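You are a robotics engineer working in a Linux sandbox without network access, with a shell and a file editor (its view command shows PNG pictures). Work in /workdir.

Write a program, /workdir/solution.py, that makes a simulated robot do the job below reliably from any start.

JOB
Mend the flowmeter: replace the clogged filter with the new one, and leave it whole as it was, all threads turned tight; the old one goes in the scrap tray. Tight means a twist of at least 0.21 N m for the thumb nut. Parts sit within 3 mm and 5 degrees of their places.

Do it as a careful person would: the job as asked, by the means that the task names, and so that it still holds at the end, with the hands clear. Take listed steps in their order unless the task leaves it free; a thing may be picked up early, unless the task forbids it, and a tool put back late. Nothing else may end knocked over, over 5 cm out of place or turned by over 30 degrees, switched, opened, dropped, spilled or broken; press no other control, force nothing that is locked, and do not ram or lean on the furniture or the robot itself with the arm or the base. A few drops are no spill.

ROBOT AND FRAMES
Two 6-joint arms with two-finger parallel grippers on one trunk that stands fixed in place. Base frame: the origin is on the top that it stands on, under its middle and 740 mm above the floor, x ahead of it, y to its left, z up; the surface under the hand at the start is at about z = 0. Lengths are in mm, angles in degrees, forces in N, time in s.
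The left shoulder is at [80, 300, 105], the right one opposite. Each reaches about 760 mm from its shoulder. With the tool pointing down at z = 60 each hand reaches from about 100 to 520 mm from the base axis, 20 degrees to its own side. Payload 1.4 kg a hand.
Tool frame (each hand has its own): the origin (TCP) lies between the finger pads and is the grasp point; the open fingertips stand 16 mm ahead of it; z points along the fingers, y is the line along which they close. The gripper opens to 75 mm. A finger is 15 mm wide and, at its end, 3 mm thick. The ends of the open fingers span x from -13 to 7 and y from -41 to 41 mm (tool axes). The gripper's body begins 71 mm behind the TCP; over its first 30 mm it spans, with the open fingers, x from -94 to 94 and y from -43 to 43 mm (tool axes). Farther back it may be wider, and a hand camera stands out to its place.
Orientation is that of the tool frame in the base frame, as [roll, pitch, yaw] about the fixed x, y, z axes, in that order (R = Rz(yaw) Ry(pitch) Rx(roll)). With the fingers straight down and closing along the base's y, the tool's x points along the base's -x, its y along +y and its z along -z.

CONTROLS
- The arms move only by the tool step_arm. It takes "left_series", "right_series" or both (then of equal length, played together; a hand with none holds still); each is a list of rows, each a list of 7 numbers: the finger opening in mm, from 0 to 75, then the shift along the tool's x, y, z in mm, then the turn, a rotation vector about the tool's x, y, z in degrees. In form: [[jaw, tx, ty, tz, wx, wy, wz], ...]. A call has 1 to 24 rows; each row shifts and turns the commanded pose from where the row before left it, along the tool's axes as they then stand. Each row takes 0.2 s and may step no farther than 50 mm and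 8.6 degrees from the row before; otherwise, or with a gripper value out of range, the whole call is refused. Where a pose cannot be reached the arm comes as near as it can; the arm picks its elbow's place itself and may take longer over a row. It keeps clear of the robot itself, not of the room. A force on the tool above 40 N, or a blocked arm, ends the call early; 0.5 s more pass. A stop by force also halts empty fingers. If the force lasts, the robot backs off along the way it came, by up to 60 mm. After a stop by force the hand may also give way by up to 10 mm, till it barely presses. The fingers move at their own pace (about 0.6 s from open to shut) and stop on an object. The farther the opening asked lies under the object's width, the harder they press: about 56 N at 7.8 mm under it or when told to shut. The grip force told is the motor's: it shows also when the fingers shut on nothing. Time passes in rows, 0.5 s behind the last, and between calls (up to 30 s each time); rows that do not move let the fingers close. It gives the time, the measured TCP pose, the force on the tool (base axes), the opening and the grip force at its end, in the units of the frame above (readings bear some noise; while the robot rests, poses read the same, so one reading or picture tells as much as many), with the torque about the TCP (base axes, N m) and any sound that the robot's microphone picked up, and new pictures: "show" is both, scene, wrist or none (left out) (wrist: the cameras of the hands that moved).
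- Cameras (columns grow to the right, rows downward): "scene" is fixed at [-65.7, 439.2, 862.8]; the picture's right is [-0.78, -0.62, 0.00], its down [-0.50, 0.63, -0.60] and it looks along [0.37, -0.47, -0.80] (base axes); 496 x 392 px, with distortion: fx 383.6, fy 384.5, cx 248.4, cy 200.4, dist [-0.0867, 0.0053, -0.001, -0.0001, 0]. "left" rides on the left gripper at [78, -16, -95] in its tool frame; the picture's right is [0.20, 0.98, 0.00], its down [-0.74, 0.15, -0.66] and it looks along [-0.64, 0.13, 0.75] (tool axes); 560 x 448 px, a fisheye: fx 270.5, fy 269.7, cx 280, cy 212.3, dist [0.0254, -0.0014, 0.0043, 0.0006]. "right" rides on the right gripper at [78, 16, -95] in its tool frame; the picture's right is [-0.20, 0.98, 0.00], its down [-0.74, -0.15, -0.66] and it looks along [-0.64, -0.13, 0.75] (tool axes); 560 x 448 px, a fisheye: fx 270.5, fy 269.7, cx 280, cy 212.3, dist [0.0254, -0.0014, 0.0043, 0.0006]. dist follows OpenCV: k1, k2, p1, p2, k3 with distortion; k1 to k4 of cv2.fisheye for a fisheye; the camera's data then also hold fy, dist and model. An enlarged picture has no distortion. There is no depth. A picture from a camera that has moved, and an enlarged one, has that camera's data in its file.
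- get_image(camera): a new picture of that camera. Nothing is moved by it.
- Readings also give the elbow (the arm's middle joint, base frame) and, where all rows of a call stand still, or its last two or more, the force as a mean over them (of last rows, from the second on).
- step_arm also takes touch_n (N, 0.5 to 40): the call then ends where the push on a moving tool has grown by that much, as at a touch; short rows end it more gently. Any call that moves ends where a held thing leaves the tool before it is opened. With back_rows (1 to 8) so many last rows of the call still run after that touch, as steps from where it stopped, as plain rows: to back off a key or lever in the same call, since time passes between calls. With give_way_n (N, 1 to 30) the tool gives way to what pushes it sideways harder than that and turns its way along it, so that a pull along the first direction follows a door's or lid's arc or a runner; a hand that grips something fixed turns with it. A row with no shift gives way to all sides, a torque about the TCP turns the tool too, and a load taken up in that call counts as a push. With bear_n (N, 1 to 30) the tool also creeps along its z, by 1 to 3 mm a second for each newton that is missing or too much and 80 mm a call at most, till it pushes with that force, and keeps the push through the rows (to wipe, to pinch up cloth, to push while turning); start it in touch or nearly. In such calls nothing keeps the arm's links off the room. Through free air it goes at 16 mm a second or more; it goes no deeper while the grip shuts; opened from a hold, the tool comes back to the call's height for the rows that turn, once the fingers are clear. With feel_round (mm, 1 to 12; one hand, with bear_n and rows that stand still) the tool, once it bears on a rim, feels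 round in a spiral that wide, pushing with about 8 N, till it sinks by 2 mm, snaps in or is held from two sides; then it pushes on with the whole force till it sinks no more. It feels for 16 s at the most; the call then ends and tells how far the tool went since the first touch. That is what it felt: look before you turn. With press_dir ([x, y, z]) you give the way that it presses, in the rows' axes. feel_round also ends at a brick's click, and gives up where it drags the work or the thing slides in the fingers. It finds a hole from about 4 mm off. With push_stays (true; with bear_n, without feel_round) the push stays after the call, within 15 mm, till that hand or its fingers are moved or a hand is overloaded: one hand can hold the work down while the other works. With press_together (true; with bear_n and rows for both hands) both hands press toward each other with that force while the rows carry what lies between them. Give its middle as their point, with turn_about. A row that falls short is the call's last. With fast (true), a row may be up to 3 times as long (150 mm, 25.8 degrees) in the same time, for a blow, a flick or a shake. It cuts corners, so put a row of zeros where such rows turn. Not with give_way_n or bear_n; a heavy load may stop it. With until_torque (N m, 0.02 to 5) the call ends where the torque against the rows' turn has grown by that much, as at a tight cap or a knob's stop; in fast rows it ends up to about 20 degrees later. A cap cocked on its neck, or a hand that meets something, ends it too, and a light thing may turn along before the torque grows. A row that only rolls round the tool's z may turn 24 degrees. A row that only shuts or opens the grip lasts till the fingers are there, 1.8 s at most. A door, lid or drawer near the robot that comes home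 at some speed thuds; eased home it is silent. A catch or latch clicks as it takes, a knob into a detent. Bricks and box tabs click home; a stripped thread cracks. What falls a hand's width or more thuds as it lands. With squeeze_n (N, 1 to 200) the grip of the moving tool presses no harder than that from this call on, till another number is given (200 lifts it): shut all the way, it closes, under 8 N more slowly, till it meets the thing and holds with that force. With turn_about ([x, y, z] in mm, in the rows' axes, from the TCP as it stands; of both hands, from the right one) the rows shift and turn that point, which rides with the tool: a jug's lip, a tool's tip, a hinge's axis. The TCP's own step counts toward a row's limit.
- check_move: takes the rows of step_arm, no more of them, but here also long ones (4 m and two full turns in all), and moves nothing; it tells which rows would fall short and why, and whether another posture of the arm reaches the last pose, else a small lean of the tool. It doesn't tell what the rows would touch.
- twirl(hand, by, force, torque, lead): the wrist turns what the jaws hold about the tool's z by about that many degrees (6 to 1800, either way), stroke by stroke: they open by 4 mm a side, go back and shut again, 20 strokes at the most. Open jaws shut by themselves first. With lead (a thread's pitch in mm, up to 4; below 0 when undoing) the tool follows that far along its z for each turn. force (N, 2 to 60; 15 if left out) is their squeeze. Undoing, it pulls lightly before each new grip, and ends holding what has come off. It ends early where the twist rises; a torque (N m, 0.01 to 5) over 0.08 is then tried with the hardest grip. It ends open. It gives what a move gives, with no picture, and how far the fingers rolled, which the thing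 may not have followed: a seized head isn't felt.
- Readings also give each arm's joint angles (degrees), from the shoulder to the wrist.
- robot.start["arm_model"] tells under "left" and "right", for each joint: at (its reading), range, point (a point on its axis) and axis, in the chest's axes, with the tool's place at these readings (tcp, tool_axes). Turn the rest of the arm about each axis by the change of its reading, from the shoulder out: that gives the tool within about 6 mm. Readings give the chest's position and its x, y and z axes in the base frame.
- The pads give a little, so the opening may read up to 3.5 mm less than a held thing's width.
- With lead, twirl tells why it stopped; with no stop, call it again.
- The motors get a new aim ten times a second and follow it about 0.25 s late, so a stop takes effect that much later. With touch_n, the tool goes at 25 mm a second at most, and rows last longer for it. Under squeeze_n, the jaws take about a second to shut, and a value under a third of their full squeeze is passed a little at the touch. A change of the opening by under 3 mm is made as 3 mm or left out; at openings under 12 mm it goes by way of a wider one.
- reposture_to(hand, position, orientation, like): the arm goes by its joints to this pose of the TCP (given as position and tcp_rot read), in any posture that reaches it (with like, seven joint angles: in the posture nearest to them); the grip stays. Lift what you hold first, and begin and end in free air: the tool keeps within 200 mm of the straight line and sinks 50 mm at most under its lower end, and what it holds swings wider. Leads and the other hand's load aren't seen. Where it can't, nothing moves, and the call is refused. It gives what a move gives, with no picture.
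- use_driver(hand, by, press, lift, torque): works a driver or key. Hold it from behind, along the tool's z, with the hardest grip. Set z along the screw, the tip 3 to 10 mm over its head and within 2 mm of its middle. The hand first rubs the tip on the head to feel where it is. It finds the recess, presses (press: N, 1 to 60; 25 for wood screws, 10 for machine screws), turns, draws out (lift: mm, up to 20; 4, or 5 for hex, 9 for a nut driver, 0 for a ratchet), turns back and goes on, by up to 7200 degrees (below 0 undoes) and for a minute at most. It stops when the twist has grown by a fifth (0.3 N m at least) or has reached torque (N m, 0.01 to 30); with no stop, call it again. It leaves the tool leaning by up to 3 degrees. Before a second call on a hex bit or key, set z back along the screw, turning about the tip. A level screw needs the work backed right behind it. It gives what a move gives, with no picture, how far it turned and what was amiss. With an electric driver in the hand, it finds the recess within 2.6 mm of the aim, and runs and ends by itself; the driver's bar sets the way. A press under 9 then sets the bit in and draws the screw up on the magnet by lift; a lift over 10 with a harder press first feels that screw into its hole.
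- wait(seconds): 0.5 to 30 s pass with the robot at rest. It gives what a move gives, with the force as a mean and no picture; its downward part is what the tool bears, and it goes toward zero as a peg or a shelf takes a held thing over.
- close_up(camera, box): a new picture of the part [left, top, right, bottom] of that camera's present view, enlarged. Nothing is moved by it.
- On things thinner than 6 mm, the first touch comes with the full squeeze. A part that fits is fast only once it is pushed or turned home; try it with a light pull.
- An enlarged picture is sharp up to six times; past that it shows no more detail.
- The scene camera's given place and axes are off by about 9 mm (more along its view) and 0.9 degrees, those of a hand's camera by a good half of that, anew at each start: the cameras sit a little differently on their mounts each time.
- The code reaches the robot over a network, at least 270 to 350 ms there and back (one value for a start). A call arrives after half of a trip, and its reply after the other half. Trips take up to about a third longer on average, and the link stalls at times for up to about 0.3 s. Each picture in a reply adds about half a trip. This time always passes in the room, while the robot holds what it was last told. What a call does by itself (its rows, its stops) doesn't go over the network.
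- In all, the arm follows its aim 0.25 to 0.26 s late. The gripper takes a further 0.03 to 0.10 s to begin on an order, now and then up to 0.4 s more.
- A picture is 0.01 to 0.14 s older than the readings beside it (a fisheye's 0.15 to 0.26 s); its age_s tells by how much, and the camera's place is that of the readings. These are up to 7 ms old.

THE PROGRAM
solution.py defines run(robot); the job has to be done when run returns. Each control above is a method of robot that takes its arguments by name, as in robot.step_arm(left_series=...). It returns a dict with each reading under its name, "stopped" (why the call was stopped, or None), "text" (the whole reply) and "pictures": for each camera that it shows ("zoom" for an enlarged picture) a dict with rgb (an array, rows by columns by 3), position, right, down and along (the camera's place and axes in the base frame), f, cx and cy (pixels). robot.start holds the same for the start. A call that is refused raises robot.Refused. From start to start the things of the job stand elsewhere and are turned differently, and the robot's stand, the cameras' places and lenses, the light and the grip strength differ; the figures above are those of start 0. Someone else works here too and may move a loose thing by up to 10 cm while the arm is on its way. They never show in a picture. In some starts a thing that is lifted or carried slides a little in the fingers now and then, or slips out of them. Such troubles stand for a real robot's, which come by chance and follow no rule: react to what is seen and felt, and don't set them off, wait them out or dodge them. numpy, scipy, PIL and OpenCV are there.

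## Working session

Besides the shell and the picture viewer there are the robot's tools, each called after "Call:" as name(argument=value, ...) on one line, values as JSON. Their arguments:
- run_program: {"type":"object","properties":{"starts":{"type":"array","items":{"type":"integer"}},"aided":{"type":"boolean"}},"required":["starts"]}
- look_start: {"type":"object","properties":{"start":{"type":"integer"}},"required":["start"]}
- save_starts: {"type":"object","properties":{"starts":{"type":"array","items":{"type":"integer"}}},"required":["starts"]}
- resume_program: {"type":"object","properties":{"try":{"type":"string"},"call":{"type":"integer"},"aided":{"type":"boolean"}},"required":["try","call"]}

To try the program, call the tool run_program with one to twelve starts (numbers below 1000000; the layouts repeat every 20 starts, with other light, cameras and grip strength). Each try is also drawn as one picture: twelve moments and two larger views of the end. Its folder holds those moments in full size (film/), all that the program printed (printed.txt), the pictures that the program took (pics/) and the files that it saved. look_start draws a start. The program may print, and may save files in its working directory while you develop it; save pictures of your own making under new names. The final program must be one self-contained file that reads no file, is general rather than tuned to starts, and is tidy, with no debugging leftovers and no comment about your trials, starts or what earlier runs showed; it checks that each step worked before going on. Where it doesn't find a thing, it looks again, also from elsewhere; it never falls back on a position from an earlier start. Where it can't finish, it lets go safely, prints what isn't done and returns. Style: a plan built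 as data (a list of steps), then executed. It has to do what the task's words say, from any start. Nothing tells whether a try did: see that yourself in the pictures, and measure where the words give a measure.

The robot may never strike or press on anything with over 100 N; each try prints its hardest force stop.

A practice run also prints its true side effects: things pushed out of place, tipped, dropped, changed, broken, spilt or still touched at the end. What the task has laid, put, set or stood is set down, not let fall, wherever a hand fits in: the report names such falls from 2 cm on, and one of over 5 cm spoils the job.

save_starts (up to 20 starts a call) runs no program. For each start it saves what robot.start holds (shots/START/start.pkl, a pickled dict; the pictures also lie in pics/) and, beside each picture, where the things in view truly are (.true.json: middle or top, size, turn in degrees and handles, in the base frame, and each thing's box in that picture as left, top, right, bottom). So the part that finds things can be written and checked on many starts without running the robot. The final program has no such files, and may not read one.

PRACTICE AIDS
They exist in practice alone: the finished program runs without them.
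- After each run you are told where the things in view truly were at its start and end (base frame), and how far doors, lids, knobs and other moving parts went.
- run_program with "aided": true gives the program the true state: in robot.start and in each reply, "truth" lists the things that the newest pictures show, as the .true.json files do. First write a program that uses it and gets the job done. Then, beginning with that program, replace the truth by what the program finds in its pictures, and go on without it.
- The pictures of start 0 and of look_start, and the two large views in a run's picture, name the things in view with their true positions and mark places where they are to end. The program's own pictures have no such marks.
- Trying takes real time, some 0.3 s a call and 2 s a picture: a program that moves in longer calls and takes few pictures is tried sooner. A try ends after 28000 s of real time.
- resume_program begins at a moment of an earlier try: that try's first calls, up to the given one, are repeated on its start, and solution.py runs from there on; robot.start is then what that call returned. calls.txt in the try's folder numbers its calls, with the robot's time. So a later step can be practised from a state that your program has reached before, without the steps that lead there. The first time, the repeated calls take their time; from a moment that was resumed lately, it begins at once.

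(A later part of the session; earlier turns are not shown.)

Call:
run_program(starts=[636,637,638,639,640,641,642,643,644,645,646,647], aided=false)

```text
start 636: the program ran to its end; ended at 1693 s after 902 calls; force stops 0; side effects: none; picture: runs/054_start636/film.png
truly, at the start (base frame, mm): new filter middle [299.0, 312.0, 14.0], turned -57.0 degrees; flow straightener middle [360.0, 100.0, 91.0], turned -90.0 degrees; inlet nozzle middle [377.0, 100.0, 93.0], turned -90.0 degrees; thumb nut middle [428.0, 100.0, 70.0], turned -90.0 degrees; thumb nut middle [326.0, 159.0, 70.0], turned -90.0 degrees; thumb nut middle [326.0, 41.0, 70.0], turned -90.0 degrees; scrap top [360.0, -210.0, 4.0], turned -88.0 degrees; scrap tray middle [360.0, -210.0, 20.0], turned -88.0 degrees; notebook middle [640.0, -430.0, 7.0], turned -104.0 degrees; leaflet middle [637.0, 97.0, 133.0], turned -82.0 degrees; calculator middle [690.0, -240.0, 10.0], turned -84.0 degrees; carton middle [680.0, 570.0, 40.0], turned -85.0 degrees
truly, at the end (base frame, mm): flow straightener middle [359.0, 101.0, 91.0], turned -90.0 degrees; inlet nozzle middle [377.0, 100.0, 93.0], turned -90.0 degrees; thumb nut middle [428.0, 100.0, 70.0], turned -131.0 degrees; thumb nut middle [326.0, 159.0, 70.0], turned 43.0 degrees; thumb nut middle [326.0, 41.0, 70.0], turned 138.0 degrees; clogged filter middle [360.0, -212.0, 18.0], turned -125.0 degrees; scrap tray middle [360.0, -210.0, 20.0], turned -88.0 degrees
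The flowmeter is mended.

start 637: the program ran to its end; ended at 1749 s after 921 calls; force stops 0; side effects: none; picture: runs/054_start637/film.png
truly, at the start (base frame, mm): new filter middle [161.0, 124.0, 14.0], turned -47.0 degrees; flow straightener middle [360.0, 100.0, 91.0], turned -90.0 degrees; inlet nozzle middle [377.0, 100.0, 93.0], turned -90.0 degrees; thumb nut middle [428.0, 100.0, 70.0], turned -90.0 degrees; thumb nut middle [326.0, 159.0, 70.0], turned -90.0 degrees; thumb nut middle [326.0, 41.0, 70.0], turned -90.0 degrees; scrap top [347.0, -261.0, 4.0], turned -106.0 degrees; scrap tray middle [347.0, -261.0, 20.0], turned -106.0 degrees; notebook middle [640.0, -430.0, 7.0], turned -104.0 degrees; leaflet middle [592.0, 62.0, 133.0], turned -82.0 degrees; calculator middle [690.0, -240.0, 10.0], turned -84.0 degrees; carton middle [680.0, 570.0, 40.0], turned -85.0 degrees
truly, at the end (base frame, mm): flow straightener middle [360.0, 100.0, 91.0], turned -89.0 degrees; inlet nozzle middle [377.0, 100.0, 93.0], turned -90.0 degrees; thumb nut middle [428.0, 100.0, 70.0], turned -155.0 degrees; thumb nut middle [326.0, 159.0, 70.0], turned -94.0 degrees; thumb nut middle [326.0, 41.0, 70.0], turned 124.0 degrees; clogged filter middle [349.0, -264.0, 18.0], turned -138.0 degrees; scrap top [347.0, -261.0, 4.0], turned -106.0 degrees; scrap tray middle [347.0, -261.0, 20.0], turned -106.0 degrees
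Trouble: the thumb nut 3 slipped from the fingers
Trouble: the left arm was stopped: stopped in row 1 (left hand): the held thing left the tool; the commanded pose is now the measured one
The flowmeter is mended.

start 638: the program ran to its end; ended at 1677 s after 973 calls; force stops 0; side effects: none; picture: runs/054_start638/film.png
truly, at the start (base frame, mm): new filter middle [235.0, 279.0, 14.0], turned -5.0 degrees; flow straightener middle [310.0, 100.0, 91.0], turned -90.0 degrees; inlet nozzle middle [327.0, 100.0, 93.0], turned -90.0 degrees; thumb nut middle [378.0, 100.0, 70.0], turned -90.0 degrees; thumb nut middle [276.0, 159.0, 70.0], turned -90.0 degrees; thumb nut middle [276.0, 41.0, 70.0], turned -90.0 degrees; scrap top [305.0, -205.0, 4.0], turned -95.0 degrees; scrap tray middle [305.0, -205.0, 20.0], turned -95.0 degrees; leaflet middle [560.0, 126.0, 133.0], turned -76.0 degrees; notebook middle [590.0, -430.0, 7.0], turned -104.0 degrees; calculator middle [640.0, -240.0, 10.0], turned -84.0 degrees; carton middle [630.0, 570.0, 40.0], turned -85.0 degrees
truly, at the end (base frame, mm): flow straightener middle [310.0, 100.0, 91.0], turned -89.0 degrees; inlet nozzle middle [327.0, 101.0, 93.0], turned -90.0 degrees; thumb nut middle [276.0, 159.0, 70.0], turned 55.0 degrees; thumb nut middle [276.0, 41.0, 70.0], turned 171.0 degrees; clogged filter middle [306.0, -204.0, 18.0], turned -130.0 degrees; scrap top [305.0, -205.0, 4.0], turned -95.0 degrees; scrap tray middle [305.0, -205.0, 20.0], turned -95.0 degrees
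The flowmeter is mended.

start 639: the program ran to its end; ended at 1530 s after 861 calls; force stops 0; side effects: none; picture: runs/054_start639/film.png
truly, at the start (base frame, mm): new filter middle [286.0, 503.0, 14.0], turned -43.0 degrees; flow straightener middle [360.0, 250.0, 91.0], turned -90.0 degrees; inlet nozzle middle [377.0, 250.0, 93.0], turned -90.0 degrees; thumb nut middle [428.0, 250.0, 70.0], turned -90.0 degrees; thumb nut middle [326.0, 309.0, 70.0], turned -90.0 degrees; thumb nut middle [326.0, 191.0, 70.0], turned -90.0 degrees; scrap top [313.0, 31.0, 4.0], turned -106.0 degrees; leaflet middle [609.0, 302.0, 133.0], turned -81.0 degrees; notebook middle [640.0, -280.0, 7.0], turned -104.0 degrees; scrap tray middle [313.0, 31.0, 20.0], turned -106.0 degrees; calculator middle [690.0, -90.0, 10.0], turned -84.0 degrees
truly, at the end (base frame, mm): flow straightener middle [359.0, 250.0, 91.0], turned -90.0 degrees; inlet nozzle middle [376.0, 250.0, 93.0], turned -90.0 degrees; thumb nut middle [428.0, 250.0, 70.0], turned 102.0 degrees; thumb nut middle [326.0, 309.0, 70.0], turned 145.0 degrees; thumb nut middle [326.0, 191.0, 70.0], turned -176.0 degrees; clogged filter middle [313.0, 31.0, 18.0], turned -128.0 degrees; scrap top [313.0, 31.0, 4.0], turned -106.0 degrees
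The flowmeter is mended.

start 640: the program ran to its end; ended at 1672 s after 914 calls; force stops 0; side effects: none; picture: runs/054_start640/film.png
truly, at the start (base frame, mm): new filter middle [159.0, 197.0, 14.0], turned -121.0 degrees; flow straightener middle [310.0, 50.0, 91.0], turned -90.0 degrees; inlet nozzle middle [327.0, 50.0, 93.0], turned -90.0 degrees; thumb nut middle [378.0, 50.0, 70.0], turned -90.0 degrees; thumb nut middle [276.0, 109.0, 70.0], turned -90.0 degrees; thumb nut middle [276.0, -9.0, 70.0], turned -90.0 degrees; scrap top [337.0, -289.0, 4.0], turned -111.0 degrees; scrap tray middle [337.0, -289.0, 20.0], turned -111.0 degrees; calculator middle [640.0, -290.0, 10.0], turned -84.0 degrees; notebook middle [590.0, -480.0, 7.0], turned -104.0 degrees; carton middle [630.0, 520.0, 40.0], turned -85.0 degrees; leaflet middle [637.0, 52.0, 133.0], turned -91.0 degrees
truly, at the end (base frame, mm): flow straightener middle [311.0, 50.0, 91.0], turned -90.0 degrees; inlet nozzle middle [328.0, 50.0, 93.0], turned -90.0 degrees; thumb nut middle [378.0, 50.0, 70.0], turned 0.0 degrees; thumb nut middle [276.0, 109.0, 70.0], turned 53.0 degrees; thumb nut middle [276.0, -9.0, 70.0], turned 167.0 degrees; clogged filter middle [341.0, -287.0, 18.0], turned -143.0 degrees; scrap top [337.0, -289.0, 4.0], turned -111.0 degrees; scrap tray middle [337.0, -289.0, 20.0], turned -111.0 degrees; notebook middle [590.0, -480.0, 7.0], turned -104.0 degrees
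The flowmeter is mended.

start 641: the program ran to its end; ended at 1580 s after 857 calls; force stops 0; side effects: none; picture: runs/054_start641/film.png
truly, at the start (base frame, mm): new filter middle [253.0, 562.0, 14.0], turned -53.0 degrees; flow straightener middle [360.0, 250.0, 91.0], turned -90.0 degrees; inlet nozzle middle [377.0, 250.0, 93.0], turned -90.0 degrees; thumb nut middle [428.0, 250.0, 70.0], turned -90.0 degrees; thumb nut middle [326.0, 309.0, 70.0], turned -90.0 degrees; thumb nut middle [326.0, 191.0, 70.0], turned -90.0 degrees; leaflet middle [603.0, 262.0, 133.0], turned -92.0 degrees; notebook middle [640.0, -280.0, 7.0], turned -104.0 degrees; scrap tray middle [284.0, 5.0, 20.0], turned -59.0 degrees; calculator middle [690.0, -90.0, 10.0], turned -84.0 degrees
truly, at the end (base frame, mm): inlet nozzle middle [376.0, 249.0, 93.0], turned -90.0 degrees; thumb nut middle [428.0, 250.0, 70.0], turned 93.0 degrees; thumb nut middle [326.0, 309.0, 70.0], turned 86.0 degrees; thumb nut middle [326.0, 191.0, 70.0], turned 179.0 degrees; clogged filter middle [282.0, 6.0, 18.0], turned -133.0 degrees
The flowmeter is mended.

start 642: the program ran to its end; ended at 1735 s after 929 calls; force stops 0; side effects: none; picture: runs/054_start642/film.png
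truly, at the start (base frame, mm): new filter middle [211.0, 176.0, 14.0], turned 159.0 degrees; flow straightener middle [360.0, 100.0, 91.0], turned -90.0 degrees; inlet nozzle middle [377.0, 100.0, 93.0], turned -90.0 degrees; thumb nut middle [428.0, 100.0, 70.0], turned -90.0 degrees; thumb nut middle [326.0, 159.0, 70.0], turned -90.0 degrees; thumb nut middle [326.0, 41.0, 70.0], turned -90.0 degrees; scrap top [321.0, -175.0, 4.0], turned -78.0 degrees; scrap tray middle [321.0, -175.0, 20.0], turned -78.0 degrees; leaflet middle [641.0, 191.0, 133.0], turned -87.0 degrees; notebook middle [640.0, -430.0, 7.0], turned -104.0 degrees; calculator middle [690.0, -240.0, 10.0], turned -84.0 degrees; carton middle [680.0, 570.0, 40.0], turned -85.0 degrees
truly, at the end (base frame, mm): flow straightener middle [360.0, 101.0, 91.0], turned -90.0 degrees; inlet nozzle middle [377.0, 101.0, 93.0], turned -90.0 degrees; thumb nut middle [428.0, 100.0, 70.0], turned -155.0 degrees; thumb nut middle [326.0, 159.0, 70.0], turned -133.0 degrees; thumb nut middle [326.0, 41.0, 70.0], turned -145.0 degrees; clogged filter middle [320.0, -176.0, 18.0], turned -118.0 degrees; scrap top [321.0, -175.0, 4.0], turned -78.0 degrees; scrap tray middle [321.0, -175.0, 20.0], turned -78.0 degrees
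The flowmeter is mended.

start 643: the program ran to its end; ended at 1641 s after 881 calls; force stops 0; side effects: none; picture: runs/054_start643/film.png
truly, at the start (base frame, mm): new filter middle [381.0, 320.0, 14.0], turned 166.0 degrees; flow straightener middle [360.0, 150.0, 91.0], turned -90.0 degrees; inlet nozzle middle [377.0, 150.0, 93.0], turned -90.0 degrees; thumb nut middle [428.0, 150.0, 70.0], turned -90.0 degrees; thumb nut middle [326.0, 209.0, 70.0], turned -90.0 degrees; thumb nut middle [326.0, 91.0, 70.0], turned -90.0 degrees; scrap top [256.0, -110.0, 4.0], turned -128.0 degrees; leaflet middle [615.0, 150.0, 133.0], turned -106.0 degrees; scrap tray middle [256.0, -110.0, 20.0], turned -128.0 degrees; notebook middle [640.0, -380.0, 7.0], turned -104.0 degrees; calculator middle [690.0, -190.0, 10.0], turned -84.0 degrees; carton middle [680.0, 620.0, 40.0], turned -85.0 degrees
truly, at the end (base frame, mm): inlet nozzle middle [376.0, 151.0, 93.0], turned -90.0 degrees; thumb nut middle [428.0, 150.0, 70.0], turned 122.0 degrees; thumb nut middle [326.0, 209.0, 70.0], turned 154.0 degrees; thumb nut middle [326.0, 91.0, 70.0], turned -148.0 degrees; clogged filter middle [256.0, -111.0, 18.0], turned -129.0 degrees; scrap top [256.0, -110.0, 4.0], turned -128.0 degrees; scrap tray middle [256.0, -110.0, 20.0], turned -128.0 degrees
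The flowmeter is mended.

start 644: the program ran to its end; ended at 1763 s after 926 calls; force stops 0; side effects: none; picture: runs/054_start644/film.png
truly, at the start (base frame, mm): new filter middle [354.0, 286.0, 14.0], turned 35.0 degrees; flow straightener middle [360.0, 100.0, 91.0], turned -90.0 degrees; inlet nozzle middle [377.0, 100.0, 93.0], turned -90.0 degrees; thumb nut middle [428.0, 100.0, 70.0], turned -90.0 degrees; thumb nut middle [326.0, 159.0, 70.0], turned -90.0 degrees; thumb nut middle [326.0, 41.0, 70.0], turned -90.0 degrees; scrap top [342.0, -217.0, 4.0], turned -62.0 degrees; scrap tray middle [342.0, -217.0, 20.0], turned -62.0 degrees; notebook middle [640.0, -430.0, 7.0], turned -104.0 degrees; leaflet middle [628.0, 79.0, 133.0], turned -91.0 degrees; calculator middle [690.0, -240.0, 10.0], turned -84.0 degrees; carton middle [680.0, 570.0, 40.0], turned -85.0 degrees
truly, at the end (base frame, mm): flow straightener middle [360.0, 100.0, 91.0], turned -86.0 degrees; inlet nozzle middle [376.0, 100.0, 93.0], turned -90.0 degrees; thumb nut middle [428.0, 100.0, 70.0], turned -148.0 degrees; thumb nut middle [326.0, 159.0, 70.0], turned -163.0 degrees; thumb nut middle [326.0, 41.0, 70.0], turned 101.0 degrees; clogged filter middle [338.0, -216.0, 18.0], turned -126.0 degrees; scrap top [342.0, -217.0, 4.0], turned -62.0 degrees; scrap tray middle [342.0, -217.0, 20.0], turned -62.0 degrees
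Trouble: the inlet nozzle slipped from the fingers
The flowmeter is mended.

start 645: the program ran to its end; ended at 1714 s after 991 calls; force stops 0; side effects: none; picture: runs/054_start645/film.png
truly, at the start (base frame, mm): new filter middle [320.0, 380.0, 14.0], turned -163.0 degrees; flow straightener middle [260.0, 150.0, 91.0], turned -90.0 degrees; inlet nozzle middle [277.0, 150.0, 93.0], turned -90.0 degrees; thumb nut middle [328.0, 150.0, 70.0], turned -90.0 degrees; thumb nut middle [226.0, 209.0, 70.0], turned -90.0 degrees; thumb nut middle [226.0, 91.0, 70.0], turned -90.0 degrees; scrap top [168.0, -100.0, 4.0], turned -113.0 degrees; notebook middle [540.0, -380.0, 7.0], turned -104.0 degrees; leaflet middle [536.0, 126.0, 133.0], turned -92.0 degrees; calculator middle [590.0, -190.0, 10.0], turned -84.0 degrees; scrap tray middle [168.0, -100.0, 20.0], turned -113.0 degrees; carton middle [580.0, 620.0, 40.0], turned -85.0 degrees
truly, at the end (base frame, mm): flow straightener middle [260.0, 151.0, 91.0], turned -90.0 degrees; inlet nozzle middle [276.0, 151.0, 93.0], turned -90.0 degrees; thumb nut middle [328.0, 150.0, 70.0], turned 96.0 degrees; thumb nut middle [226.0, 209.0, 70.0], turned 135.0 degrees; thumb nut middle [226.0, 91.0, 70.0], turned 68.0 degrees; clogged filter middle [172.0, -105.0, 18.0], turned -129.0 degrees; scrap top [168.0, -100.0, 4.0], turned -113.0 degrees; notebook middle [540.0, -380.0, 7.0], turned -104.0 degrees; scrap tray middle [168.0, -100.0, 20.0], turned -113.0 degrees
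The flowmeter is mended.

start 646: the program ran to its end; ended at 1830 s after 959 calls; force stops 0; side effects: none; picture: runs/054_start646/film.png
truly, at the start (base frame, mm): new filter middle [257.0, 270.0, 14.0], turned -72.0 degrees; flow straightener middle [360.0, 100.0, 91.0], turned -90.0 degrees; inlet nozzle middle [377.0, 100.0, 93.0], turned -90.0 degrees; thumb nut middle [428.0, 100.0, 70.0], turned -90.0 degrees; thumb nut middle [326.0, 159.0, 70.0], turned -90.0 degrees; thumb nut middle [326.0, 41.0, 70.0], turned -90.0 degrees; scrap top [301.0, -199.0, 4.0], turned -113.0 degrees; scrap tray middle [301.0, -199.0, 20.0], turned -113.0 degrees; notebook middle [640.0, -430.0, 7.0], turned -104.0 degrees; leaflet middle [648.0, 98.0, 133.0], turned -79.0 degrees; calculator middle [690.0, -240.0, 10.0], turned -84.0 degrees; carton middle [680.0, 570.0, 40.0], turned -85.0 degrees
truly, at the end (base frame, mm): flow straightener middle [360.0, 101.0, 91.0], turned -90.0 degrees; inlet nozzle middle [376.0, 100.0, 93.0], turned -90.0 degrees; thumb nut middle [428.0, 100.0, 70.0], turned 116.0 degrees; thumb nut middle [326.0, 159.0, 70.0], turned 52.0 degrees; thumb nut middle [326.0, 41.0, 70.0], turned -141.0 degrees; clogged filter middle [304.0, -198.0, 18.0], turned -120.0 degrees; scrap top [301.0, -199.0, 4.0], turned -113.0 degrees; scrap tray middle [301.0, -199.0, 20.0], turned -113.0 degrees
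Trouble: the inlet nozzle slipped from the fingers
Trouble: the left arm was stopped: stopped in row 1 (left hand): the held thing left the tool; the commanded pose is now the measured one
The flowmeter is mended.

start 647: the program ran to its end; ended at 1863 s after 984 calls; force stops 0; side effects: none; picture: runs/054_start647/film.png
truly, at the start (base frame, mm): new filter middle [173.0, 243.0, 14.0], turned -163.0 degrees; flow straightener middle [360.0, 0.0, 91.0], turned -90.0 degrees; inlet nozzle middle [377.0, 0.0, 93.0], turned -90.0 degrees; thumb nut middle [428.0, 0.0, 70.0], turned -90.0 degrees; thumb nut middle [326.0, 59.0, 70.0], turned -90.0 degrees; thumb nut middle [326.0, -59.0, 70.0], turned -90.0 degrees; scrap top [322.0, -293.0, 4.0], turned -85.0 degrees; scrap tray middle [322.0, -293.0, 20.0], turned -85.0 degrees; leaflet middle [630.0, 101.0, 133.0], turned -72.0 degrees; calculator middle [690.0, -340.0, 10.0], turned -84.0 degrees; carton middle [680.0, 470.0, 40.0], turned -85.0 degrees; notebook middle [640.0, -530.0, 7.0], turned -104.0 degrees
truly, at the end (base frame, mm): flow straightener middle [360.0, 1.0, 91.0], turned -89.0 degrees; inlet nozzle middle [377.0, 0.0, 93.0], turned -90.0 degrees; thumb nut middle [428.0, 0.0, 70.0], turned 27.0 degrees; thumb nut middle [326.0, 59.0, 70.0], turned -178.0 degrees; thumb nut middle [326.0, -59.0, 70.0], turned -128.0 degrees; clogged filter middle [321.0, -294.0, 18.0], turned -136.0 degrees; scrap top [322.0, -293.0, 4.0], turned -85.0 degrees; scrap tray middle [322.0, -293.0, 20.0], turned -85.0 degrees
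The flowmeter is mended.
```

View /workdir/runs/054_start638/film.png

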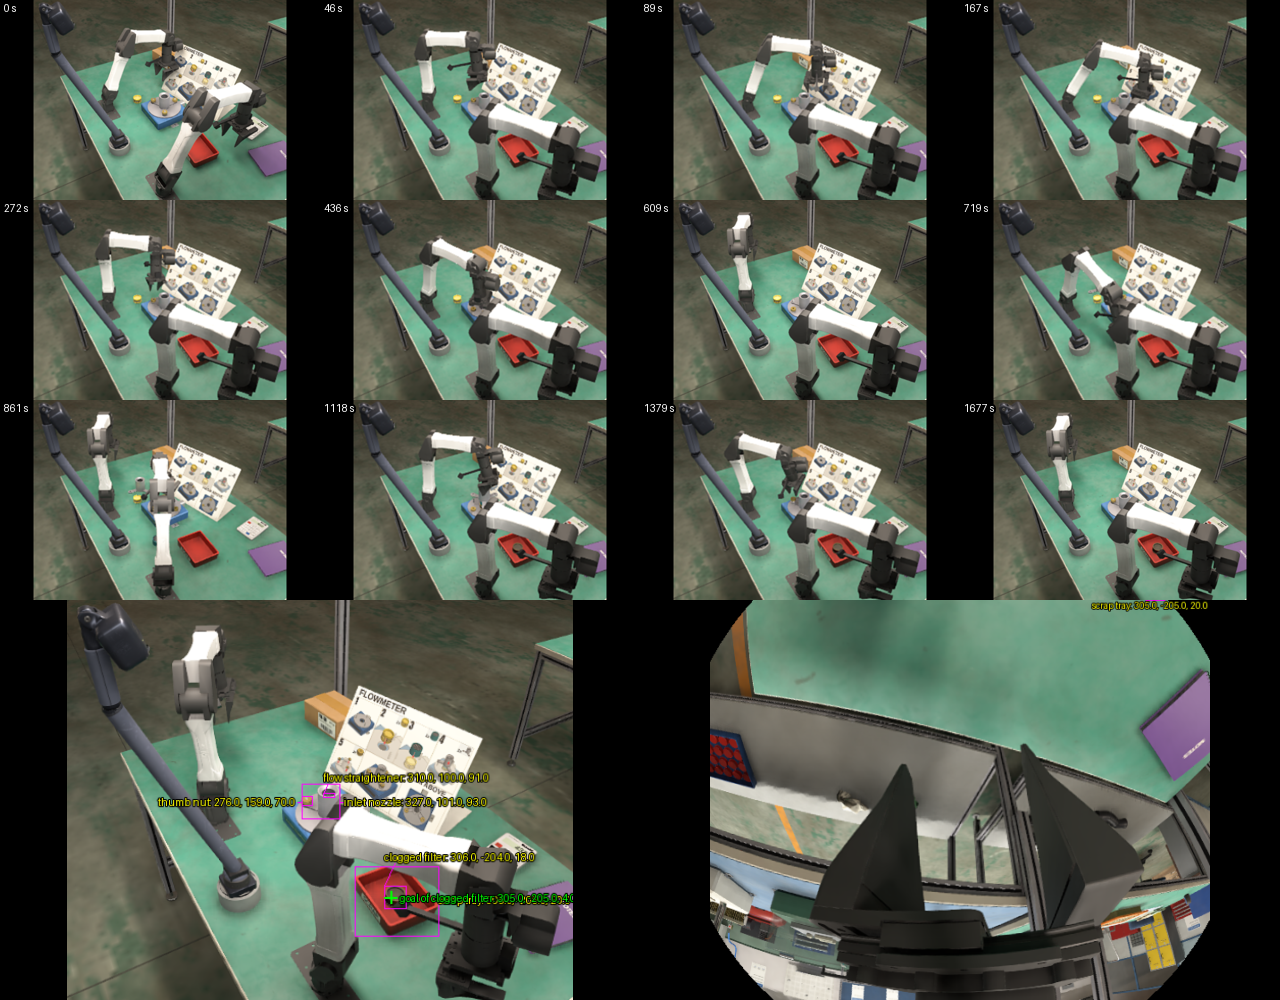

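```bash
cd /workdir; ls runs/054_start638 runs/054_start638/film; ls runs/054_start638/pics | wc -l; ls runs/054_start638/pics | tail -8; tail -30 runs/054_start638/calls.txt | cut -c1-260; cat dev/mont.py
```

```text
runs/054_start638:
calls.txt
film
film.png
pics
printed.txt
solution.py

runs/054_start638/film:
00_0s.png
01_46s.png
02_89s.png
03_167s.png
04_272s.png
05_436s.png
06_609s.png
07_719s.png
08_861s.png
09_1118s.png
10_1379s.png
11_1677s.png
432
971_zoom.json
971_zoom.png
984_left.json
984_left.png
985_zoom.json
985_zoom.png
990_left.json
990_left.png
944 1607.9 s step_arm
945 1612.4 s step_arm
946 1616.6 s step_arm
947 1621.0 s step_arm
948 1625.7 s step_arm
949 1630.3 s step_arm
950 1634.8 s step_arm
951 1639.1 s step_arm
952 1643.9 s step_arm
953 1647.1 s step_arm
954 1648.5 s step_arm
955 1649.5 s step_arm
956 1653.2 s step_arm
957 1654.6 s step_arm
958 1655.8 s step_arm
959 1656.8 s step_arm
960 1657.9 s step_arm
961 1658.9 s step_arm
962 1659.9 s step_arm
963 1661.1 s step_arm
964 1662.8 s step_arm
965 1663.8 s step_arm
966 1665.0 s step_arm
967 1666.4 s wait
968 1666.7 s get_image
969 1667.3 s close_up
970 1668.3 s check_move
971 1670.0 s step_arm
972 1675.6 s step_arm
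973 1676.6 s step_arm
import sys,cv2,numpy as np,os
out=sys.argv[1]; n=int(sys.argv[2]); fs=sys.argv[3:]
ims=[cv2.imread(f) for f in fs]
H=max(i.shape[0] for i in ims); W=max(i.shape[1] for i in ims)
t=[]
for f,i in zip(fs,ims):
    c=np.zeros((H,W,3),np.uint8); c[:i.shape[0],:i.shape[1]]=i
    cv2.putText(c,os.path.basename(f)[:-4],(4,16),0,0.5,(0,255,255),1); t.append(c)
while len(t)%n: t.append(np.zeros((H,W,3),np.uint8))
cv2.imwrite(out,np.vstack([np.hstack(t[k:k+n]) for k in range(0,len(t),n)]))
```

```bash
cd /workdir && python3 - <<'E'
import glob,cv2,numpy as np,os,re
t=[]
for s in range(636,648):
    fs=[f for f in glob.glob(f'runs/054_start{s}/pics/*.png') if f.endswith(('_left.png','_right.png'))]
    fs.sort(key=lambda f:int(os.path.basename(f).split('_')[0]))
    im=cv2.imread(fs[-1])[40:400,70:490]
    cv2.putText(im,f'{s} '+os.path.basename(fs[-1])[:-4],(4,16),0,0.55,(0,255,255),2); t.append(im)
cv2.imwrite('view/end054.png',np.vstack([np.hstack(t[k:k+4]) for k in range(0,12,4)]))
E
```

```text
(no output)
```

View /workdir/view/end054.png

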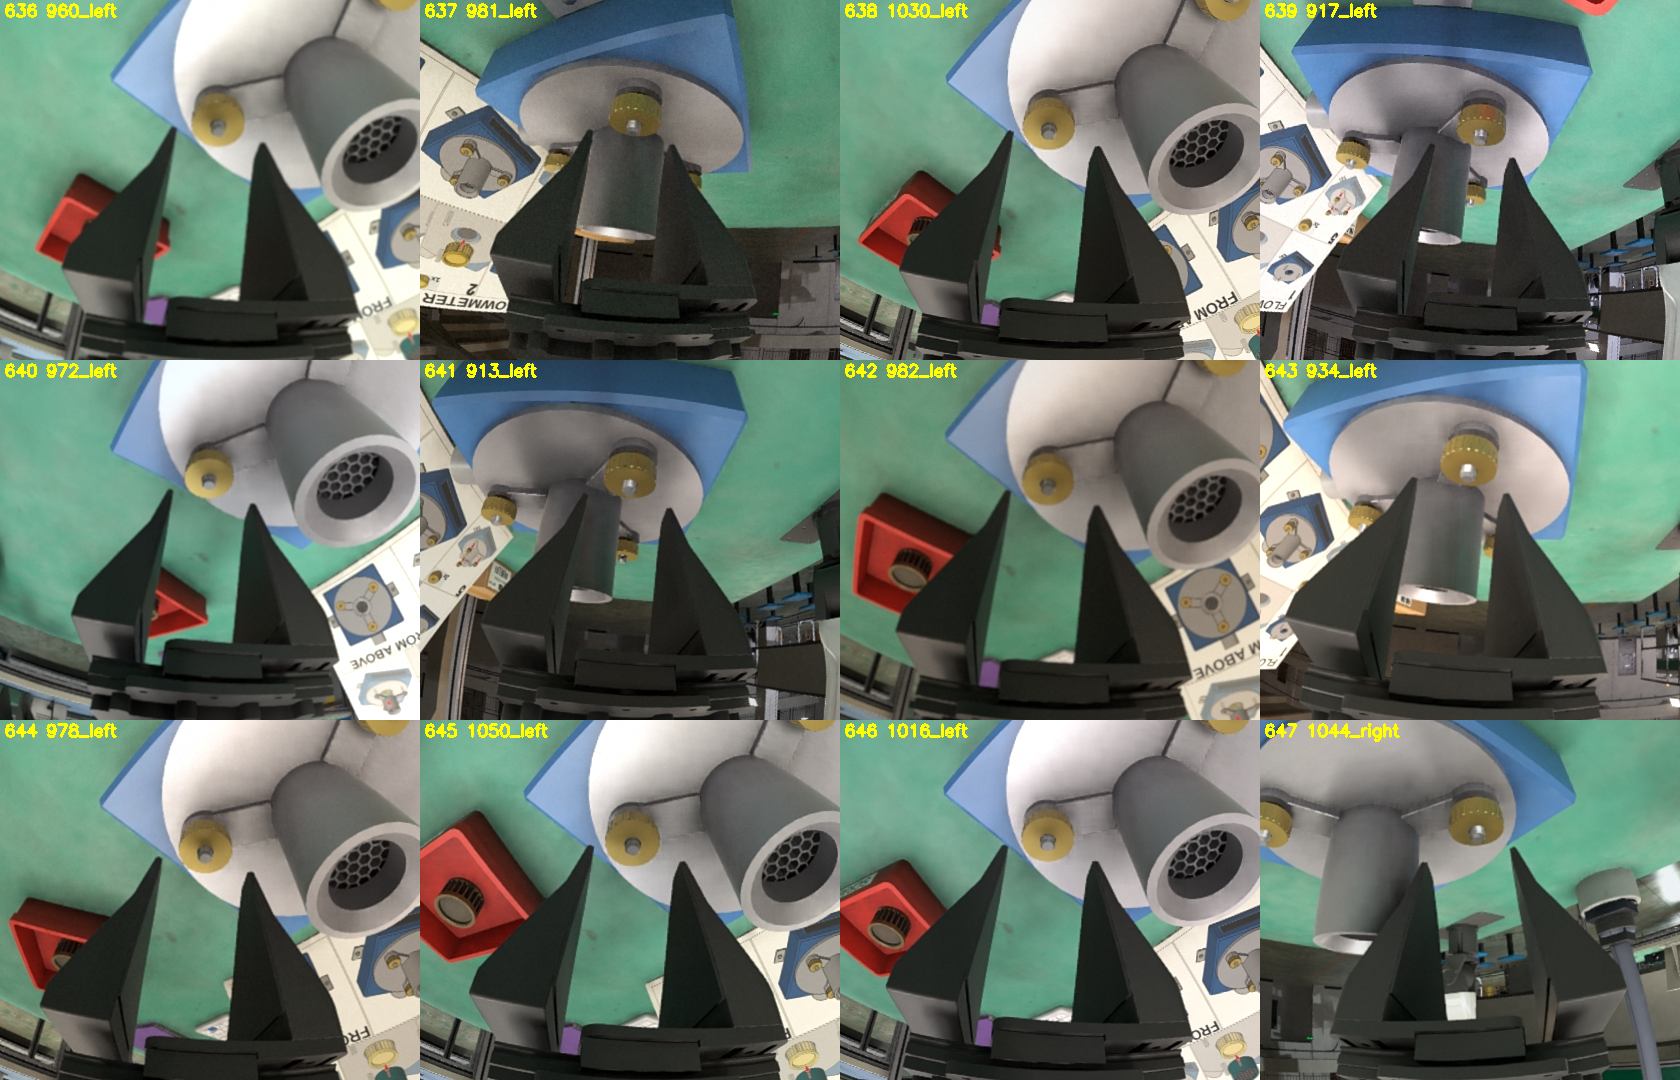

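```bash
cd /workdir && cat > dev/strip.py <<'E'
import glob,cv2,numpy as np,os,sys
out=sys.argv[1]; lo,hi=float(sys.argv[2]),float(sys.argv[3]); rows=[]
N=14; S=128
for run in sys.argv[4:]:
    fs=sorted(glob.glob(f'runs/{run}/pics/*_zoom.png'),key=lambda f:int(os.path.basename(f).split('_')[0]))
    fs=fs[int(lo*len(fs)):int(hi*len(fs))]
    t=[]
    for f in fs:
        im=cv2.resize(cv2.imread(f),(S,S),interpolation=cv2.INTER_AREA)
        cv2.putText(im,run[-3:]+':'+os.path.basename(f).split('_')[0],(2,12),0,0.42,(0,255,255),1); t.append(im)
    while len(t)%N: t.append(np.zeros((S,S,3),np.uint8))
    rows+=[np.hstack(t[k:k+N]) for k in range(0,len(t),N)]
cv2.imwrite(out,np.vstack(rows))
E
python3 dev/strip.py view/s1.png 0.55 1 054_start638 054_start641 054_start643
```

```text
(no output)
```

View /workdir/view/s1.png

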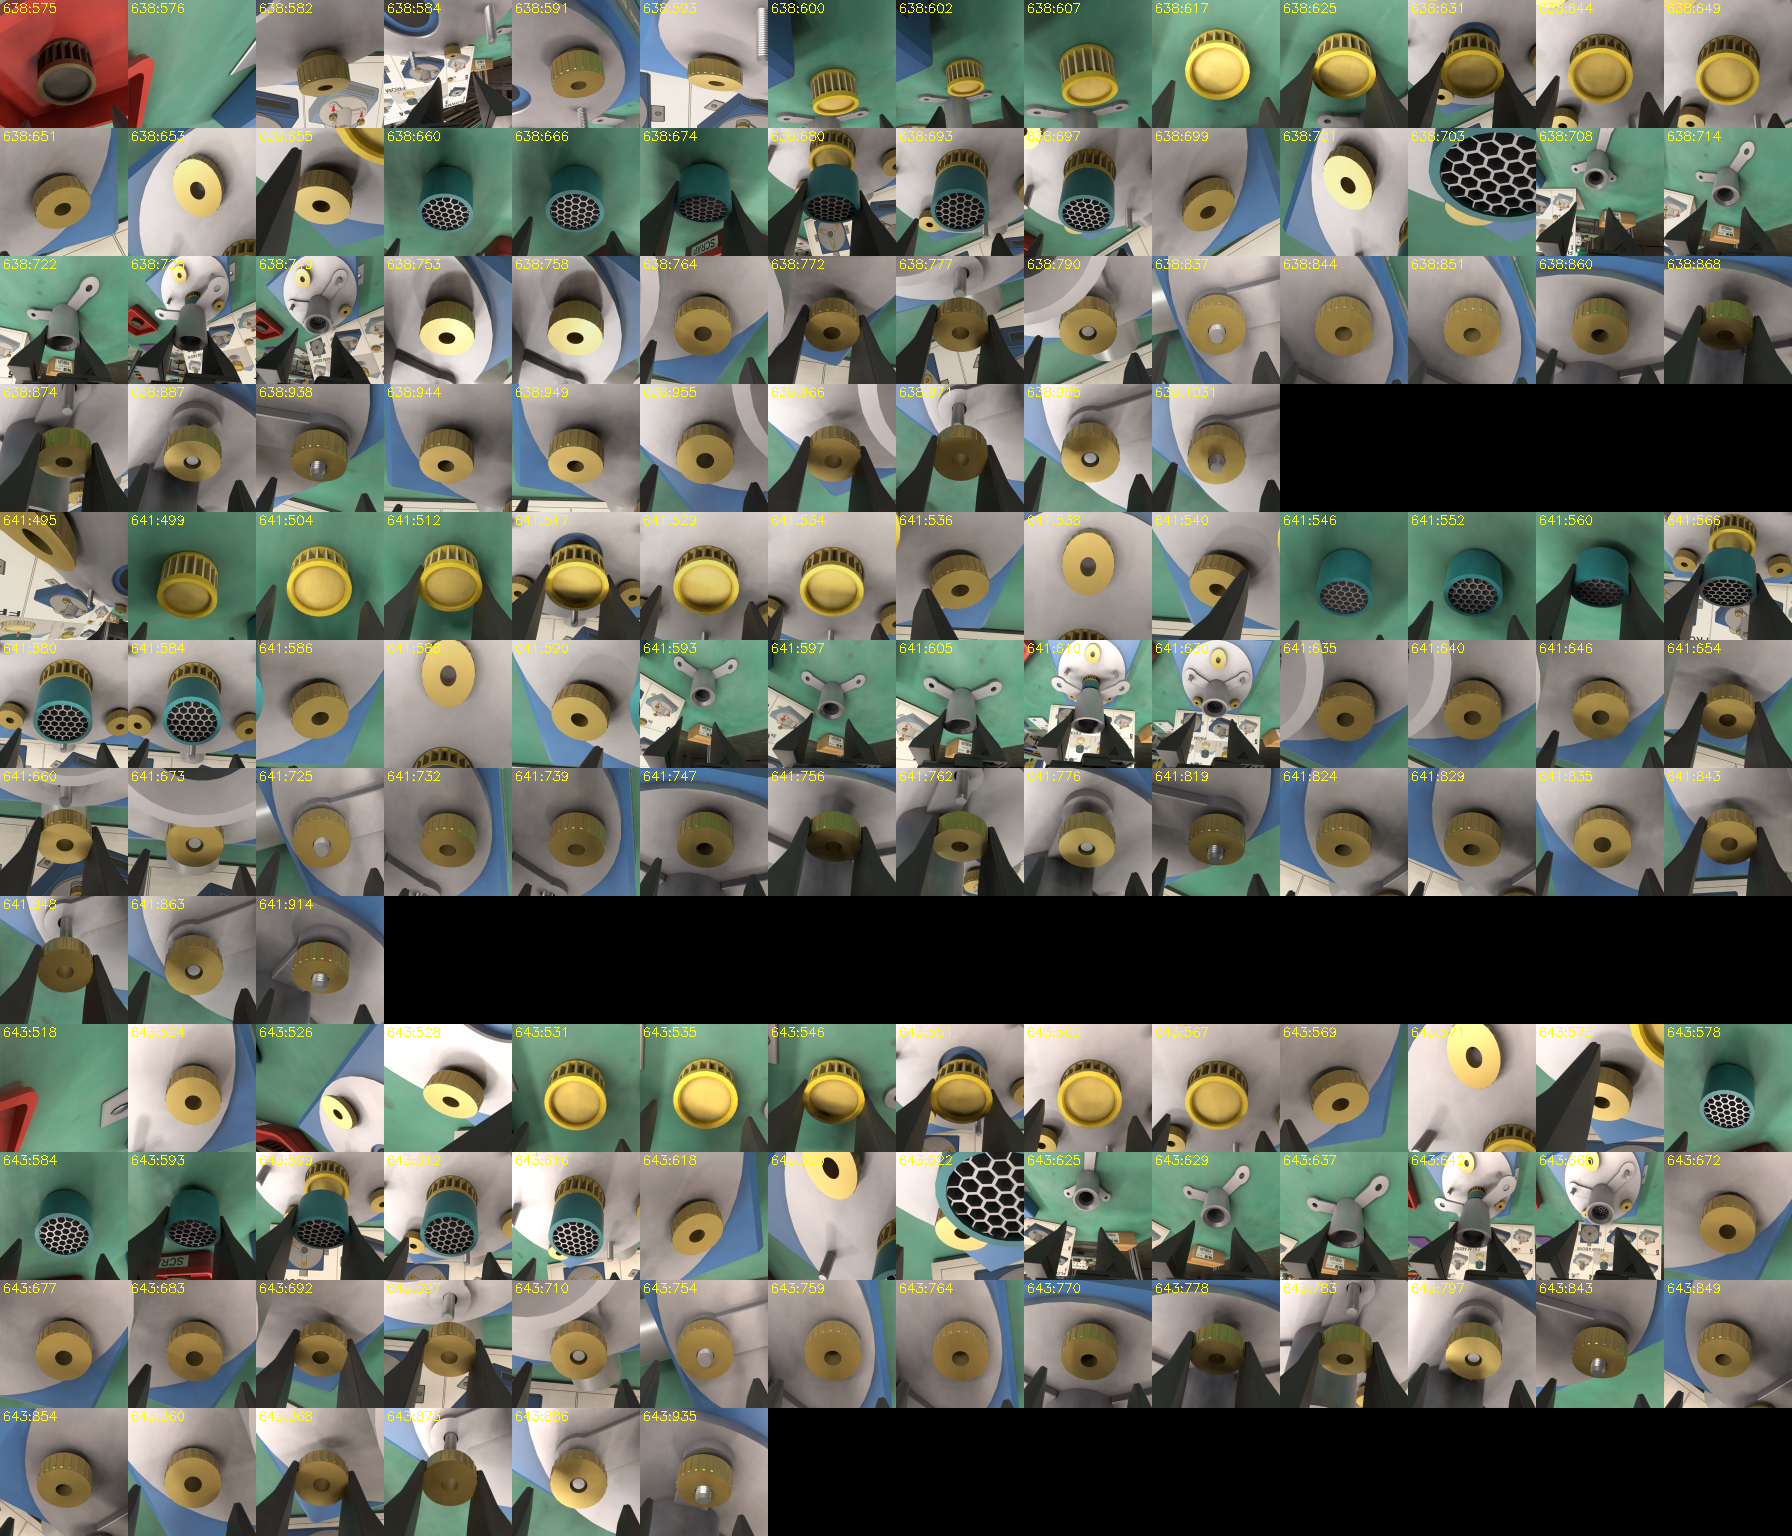

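```bash
cd /workdir && python3 - <<'E'
import glob,cv2,numpy as np,os
# last close-up in each run that shows both much teal and some bright yellow (straightener on the filter)
t=[]
for s in range(636,648):
    fs=sorted(glob.glob(f'runs/054_start{s}/pics/*_zoom.png'),key=lambda f:int(os.path.basename(f).split('_')[0]))
    fs=fs[len(fs)//2:]
    sc=[]
    for f in fs:
        im=cv2.resize(cv2.imread(f),(128,128)); h=cv2.cvtColor(im,cv2.COLOR_BGR2HSV).astype(int)
        teal=((abs(h[...,0]-92)<9)&(h[...,1]>110))[30:100,30:100].mean()
        green=((abs(h[...,0]-72)<12)&(h[...,1]>60)).mean()
        fing=(h[100:,:,2]<70).mean()
        sc.append(teal*(green<0.15)*(fing<0.1))
    f=fs[int(np.argmax(sc))]
    im=cv2.resize(cv2.imread(f),(240,240),interpolation=cv2.INTER_AREA)
    cv2.putText(im,f'{s}:'+os.path.basename(f).split('_')[0],(2,14),0,0.5,(0,255,255),1); t.append(im)
cv2.imwrite('view/s2.png',np.vstack([np.hstack(t[:6]),np.hstack(t[6:])]))
E
python3 dev/strip.py view/s3.png 0 1 054_start644; for s in 637 644 646; do cat runs/054_start$s/printed.txt; grep -n -i -v "step_arm$\|wait$\|get_image$\|close_up$\|check_move$\|reposture_to$" runs/054_start$s/calls.txt | head; done
```

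```text
Trouble: the thumb nut 3 slipped from the fingers
Trouble: the left arm was stopped: stopped in row 1 (left hand): the held thing left the tool; the commanded pose is now the measured one
The flowmeter is mended.
Trouble: the inlet nozzle slipped from the fingers
The flowmeter is mended.
Trouble: the inlet nozzle slipped from the fingers
Trouble: the left arm was stopped: stopped in row 1 (left hand): the held thing left the tool; the commanded pose is now the measured one
The flowmeter is mended.
```

View /workdir/view/s2.png

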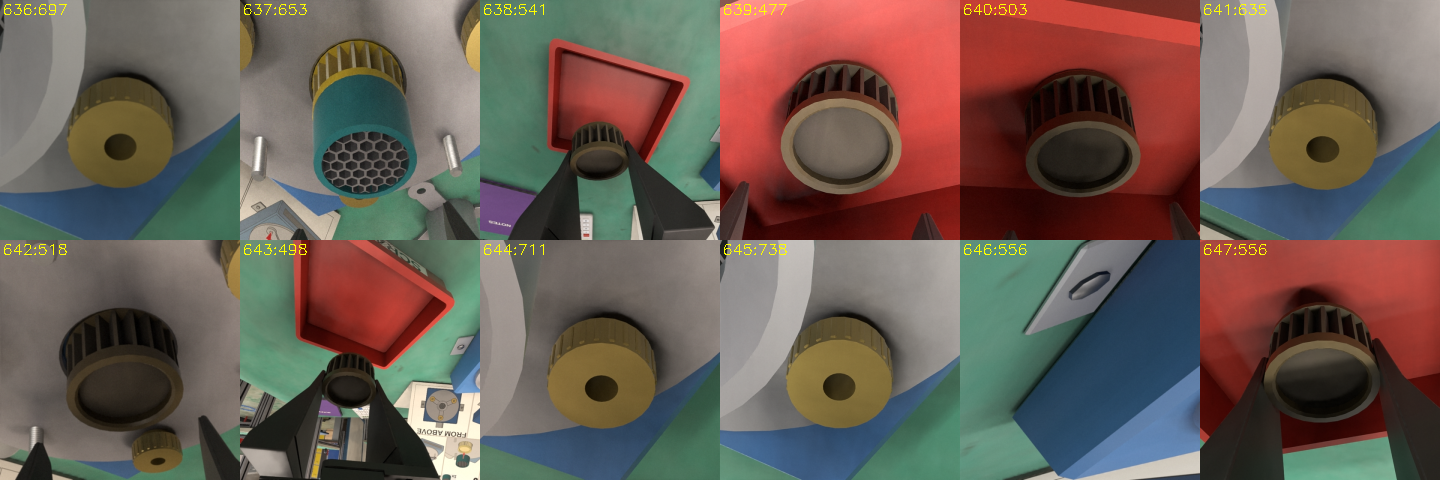

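View /workdir/view/s3.png

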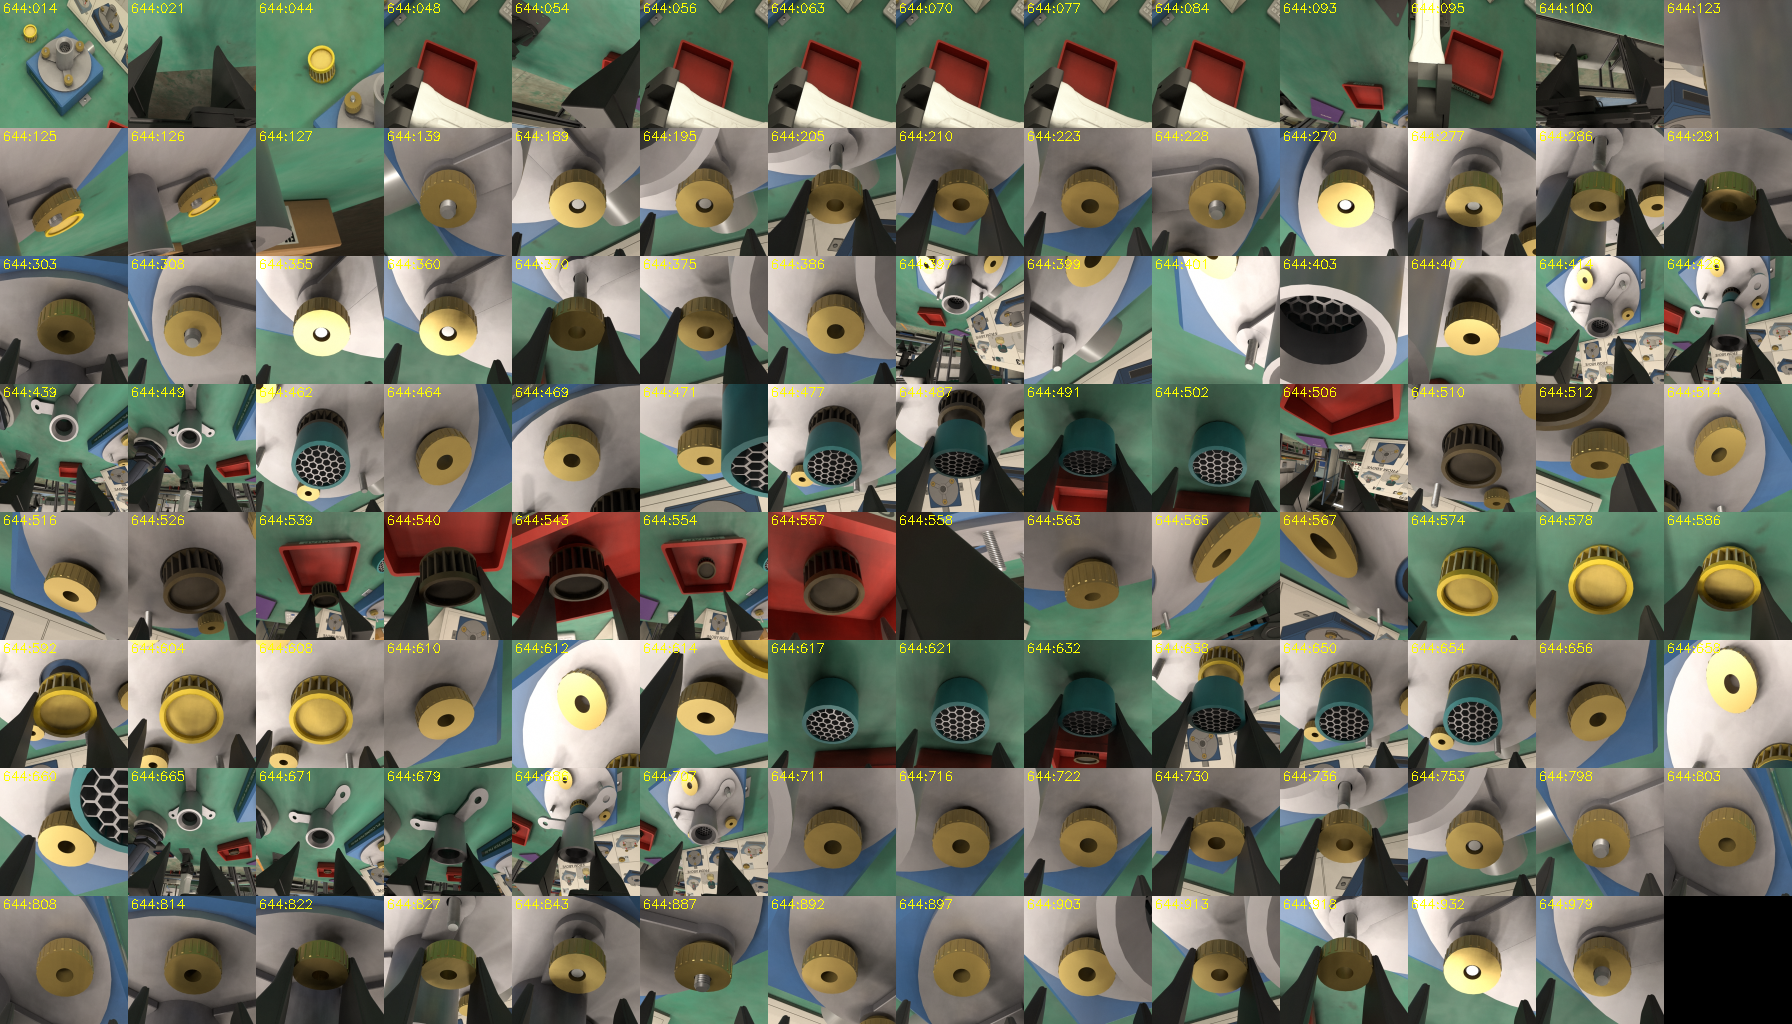

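```bash
cd /workdir && python3 - <<'E'
import glob,cv2,numpy as np,os
rows=[]
for s in (636,637,639,640,642,645,646,647):
    fs=sorted(glob.glob(f'runs/054_start{s}/pics/*_zoom.png'),key=lambda f:int(os.path.basename(f).split('_')[0]))
    teal=[]
    for f in fs:
        h=cv2.cvtColor(cv2.resize(cv2.imread(f),(128,128)),cv2.COLOR_BGR2HSV).astype(int)
        teal.append(((abs(h[...,0]-92)<7)&(h[...,1]>110))[35:75,45:85].mean()>0.3)
    k=max(np.flatnonzero(teal))
    t=[]
    for f in fs[k-5:k+9]:
        im=cv2.resize(cv2.imread(f),(120,120),interpolation=cv2.INTER_AREA)
        cv2.putText(im,f'{s}:'+os.path.basename(f).split('_')[0],(2,12),0,0.4,(0,255,255),1); t.append(im)
    rows.append(np.hstack(t))
cv2.imwrite('view/s2.png',np.vstack(rows))
E
```

```text
(no output)
```

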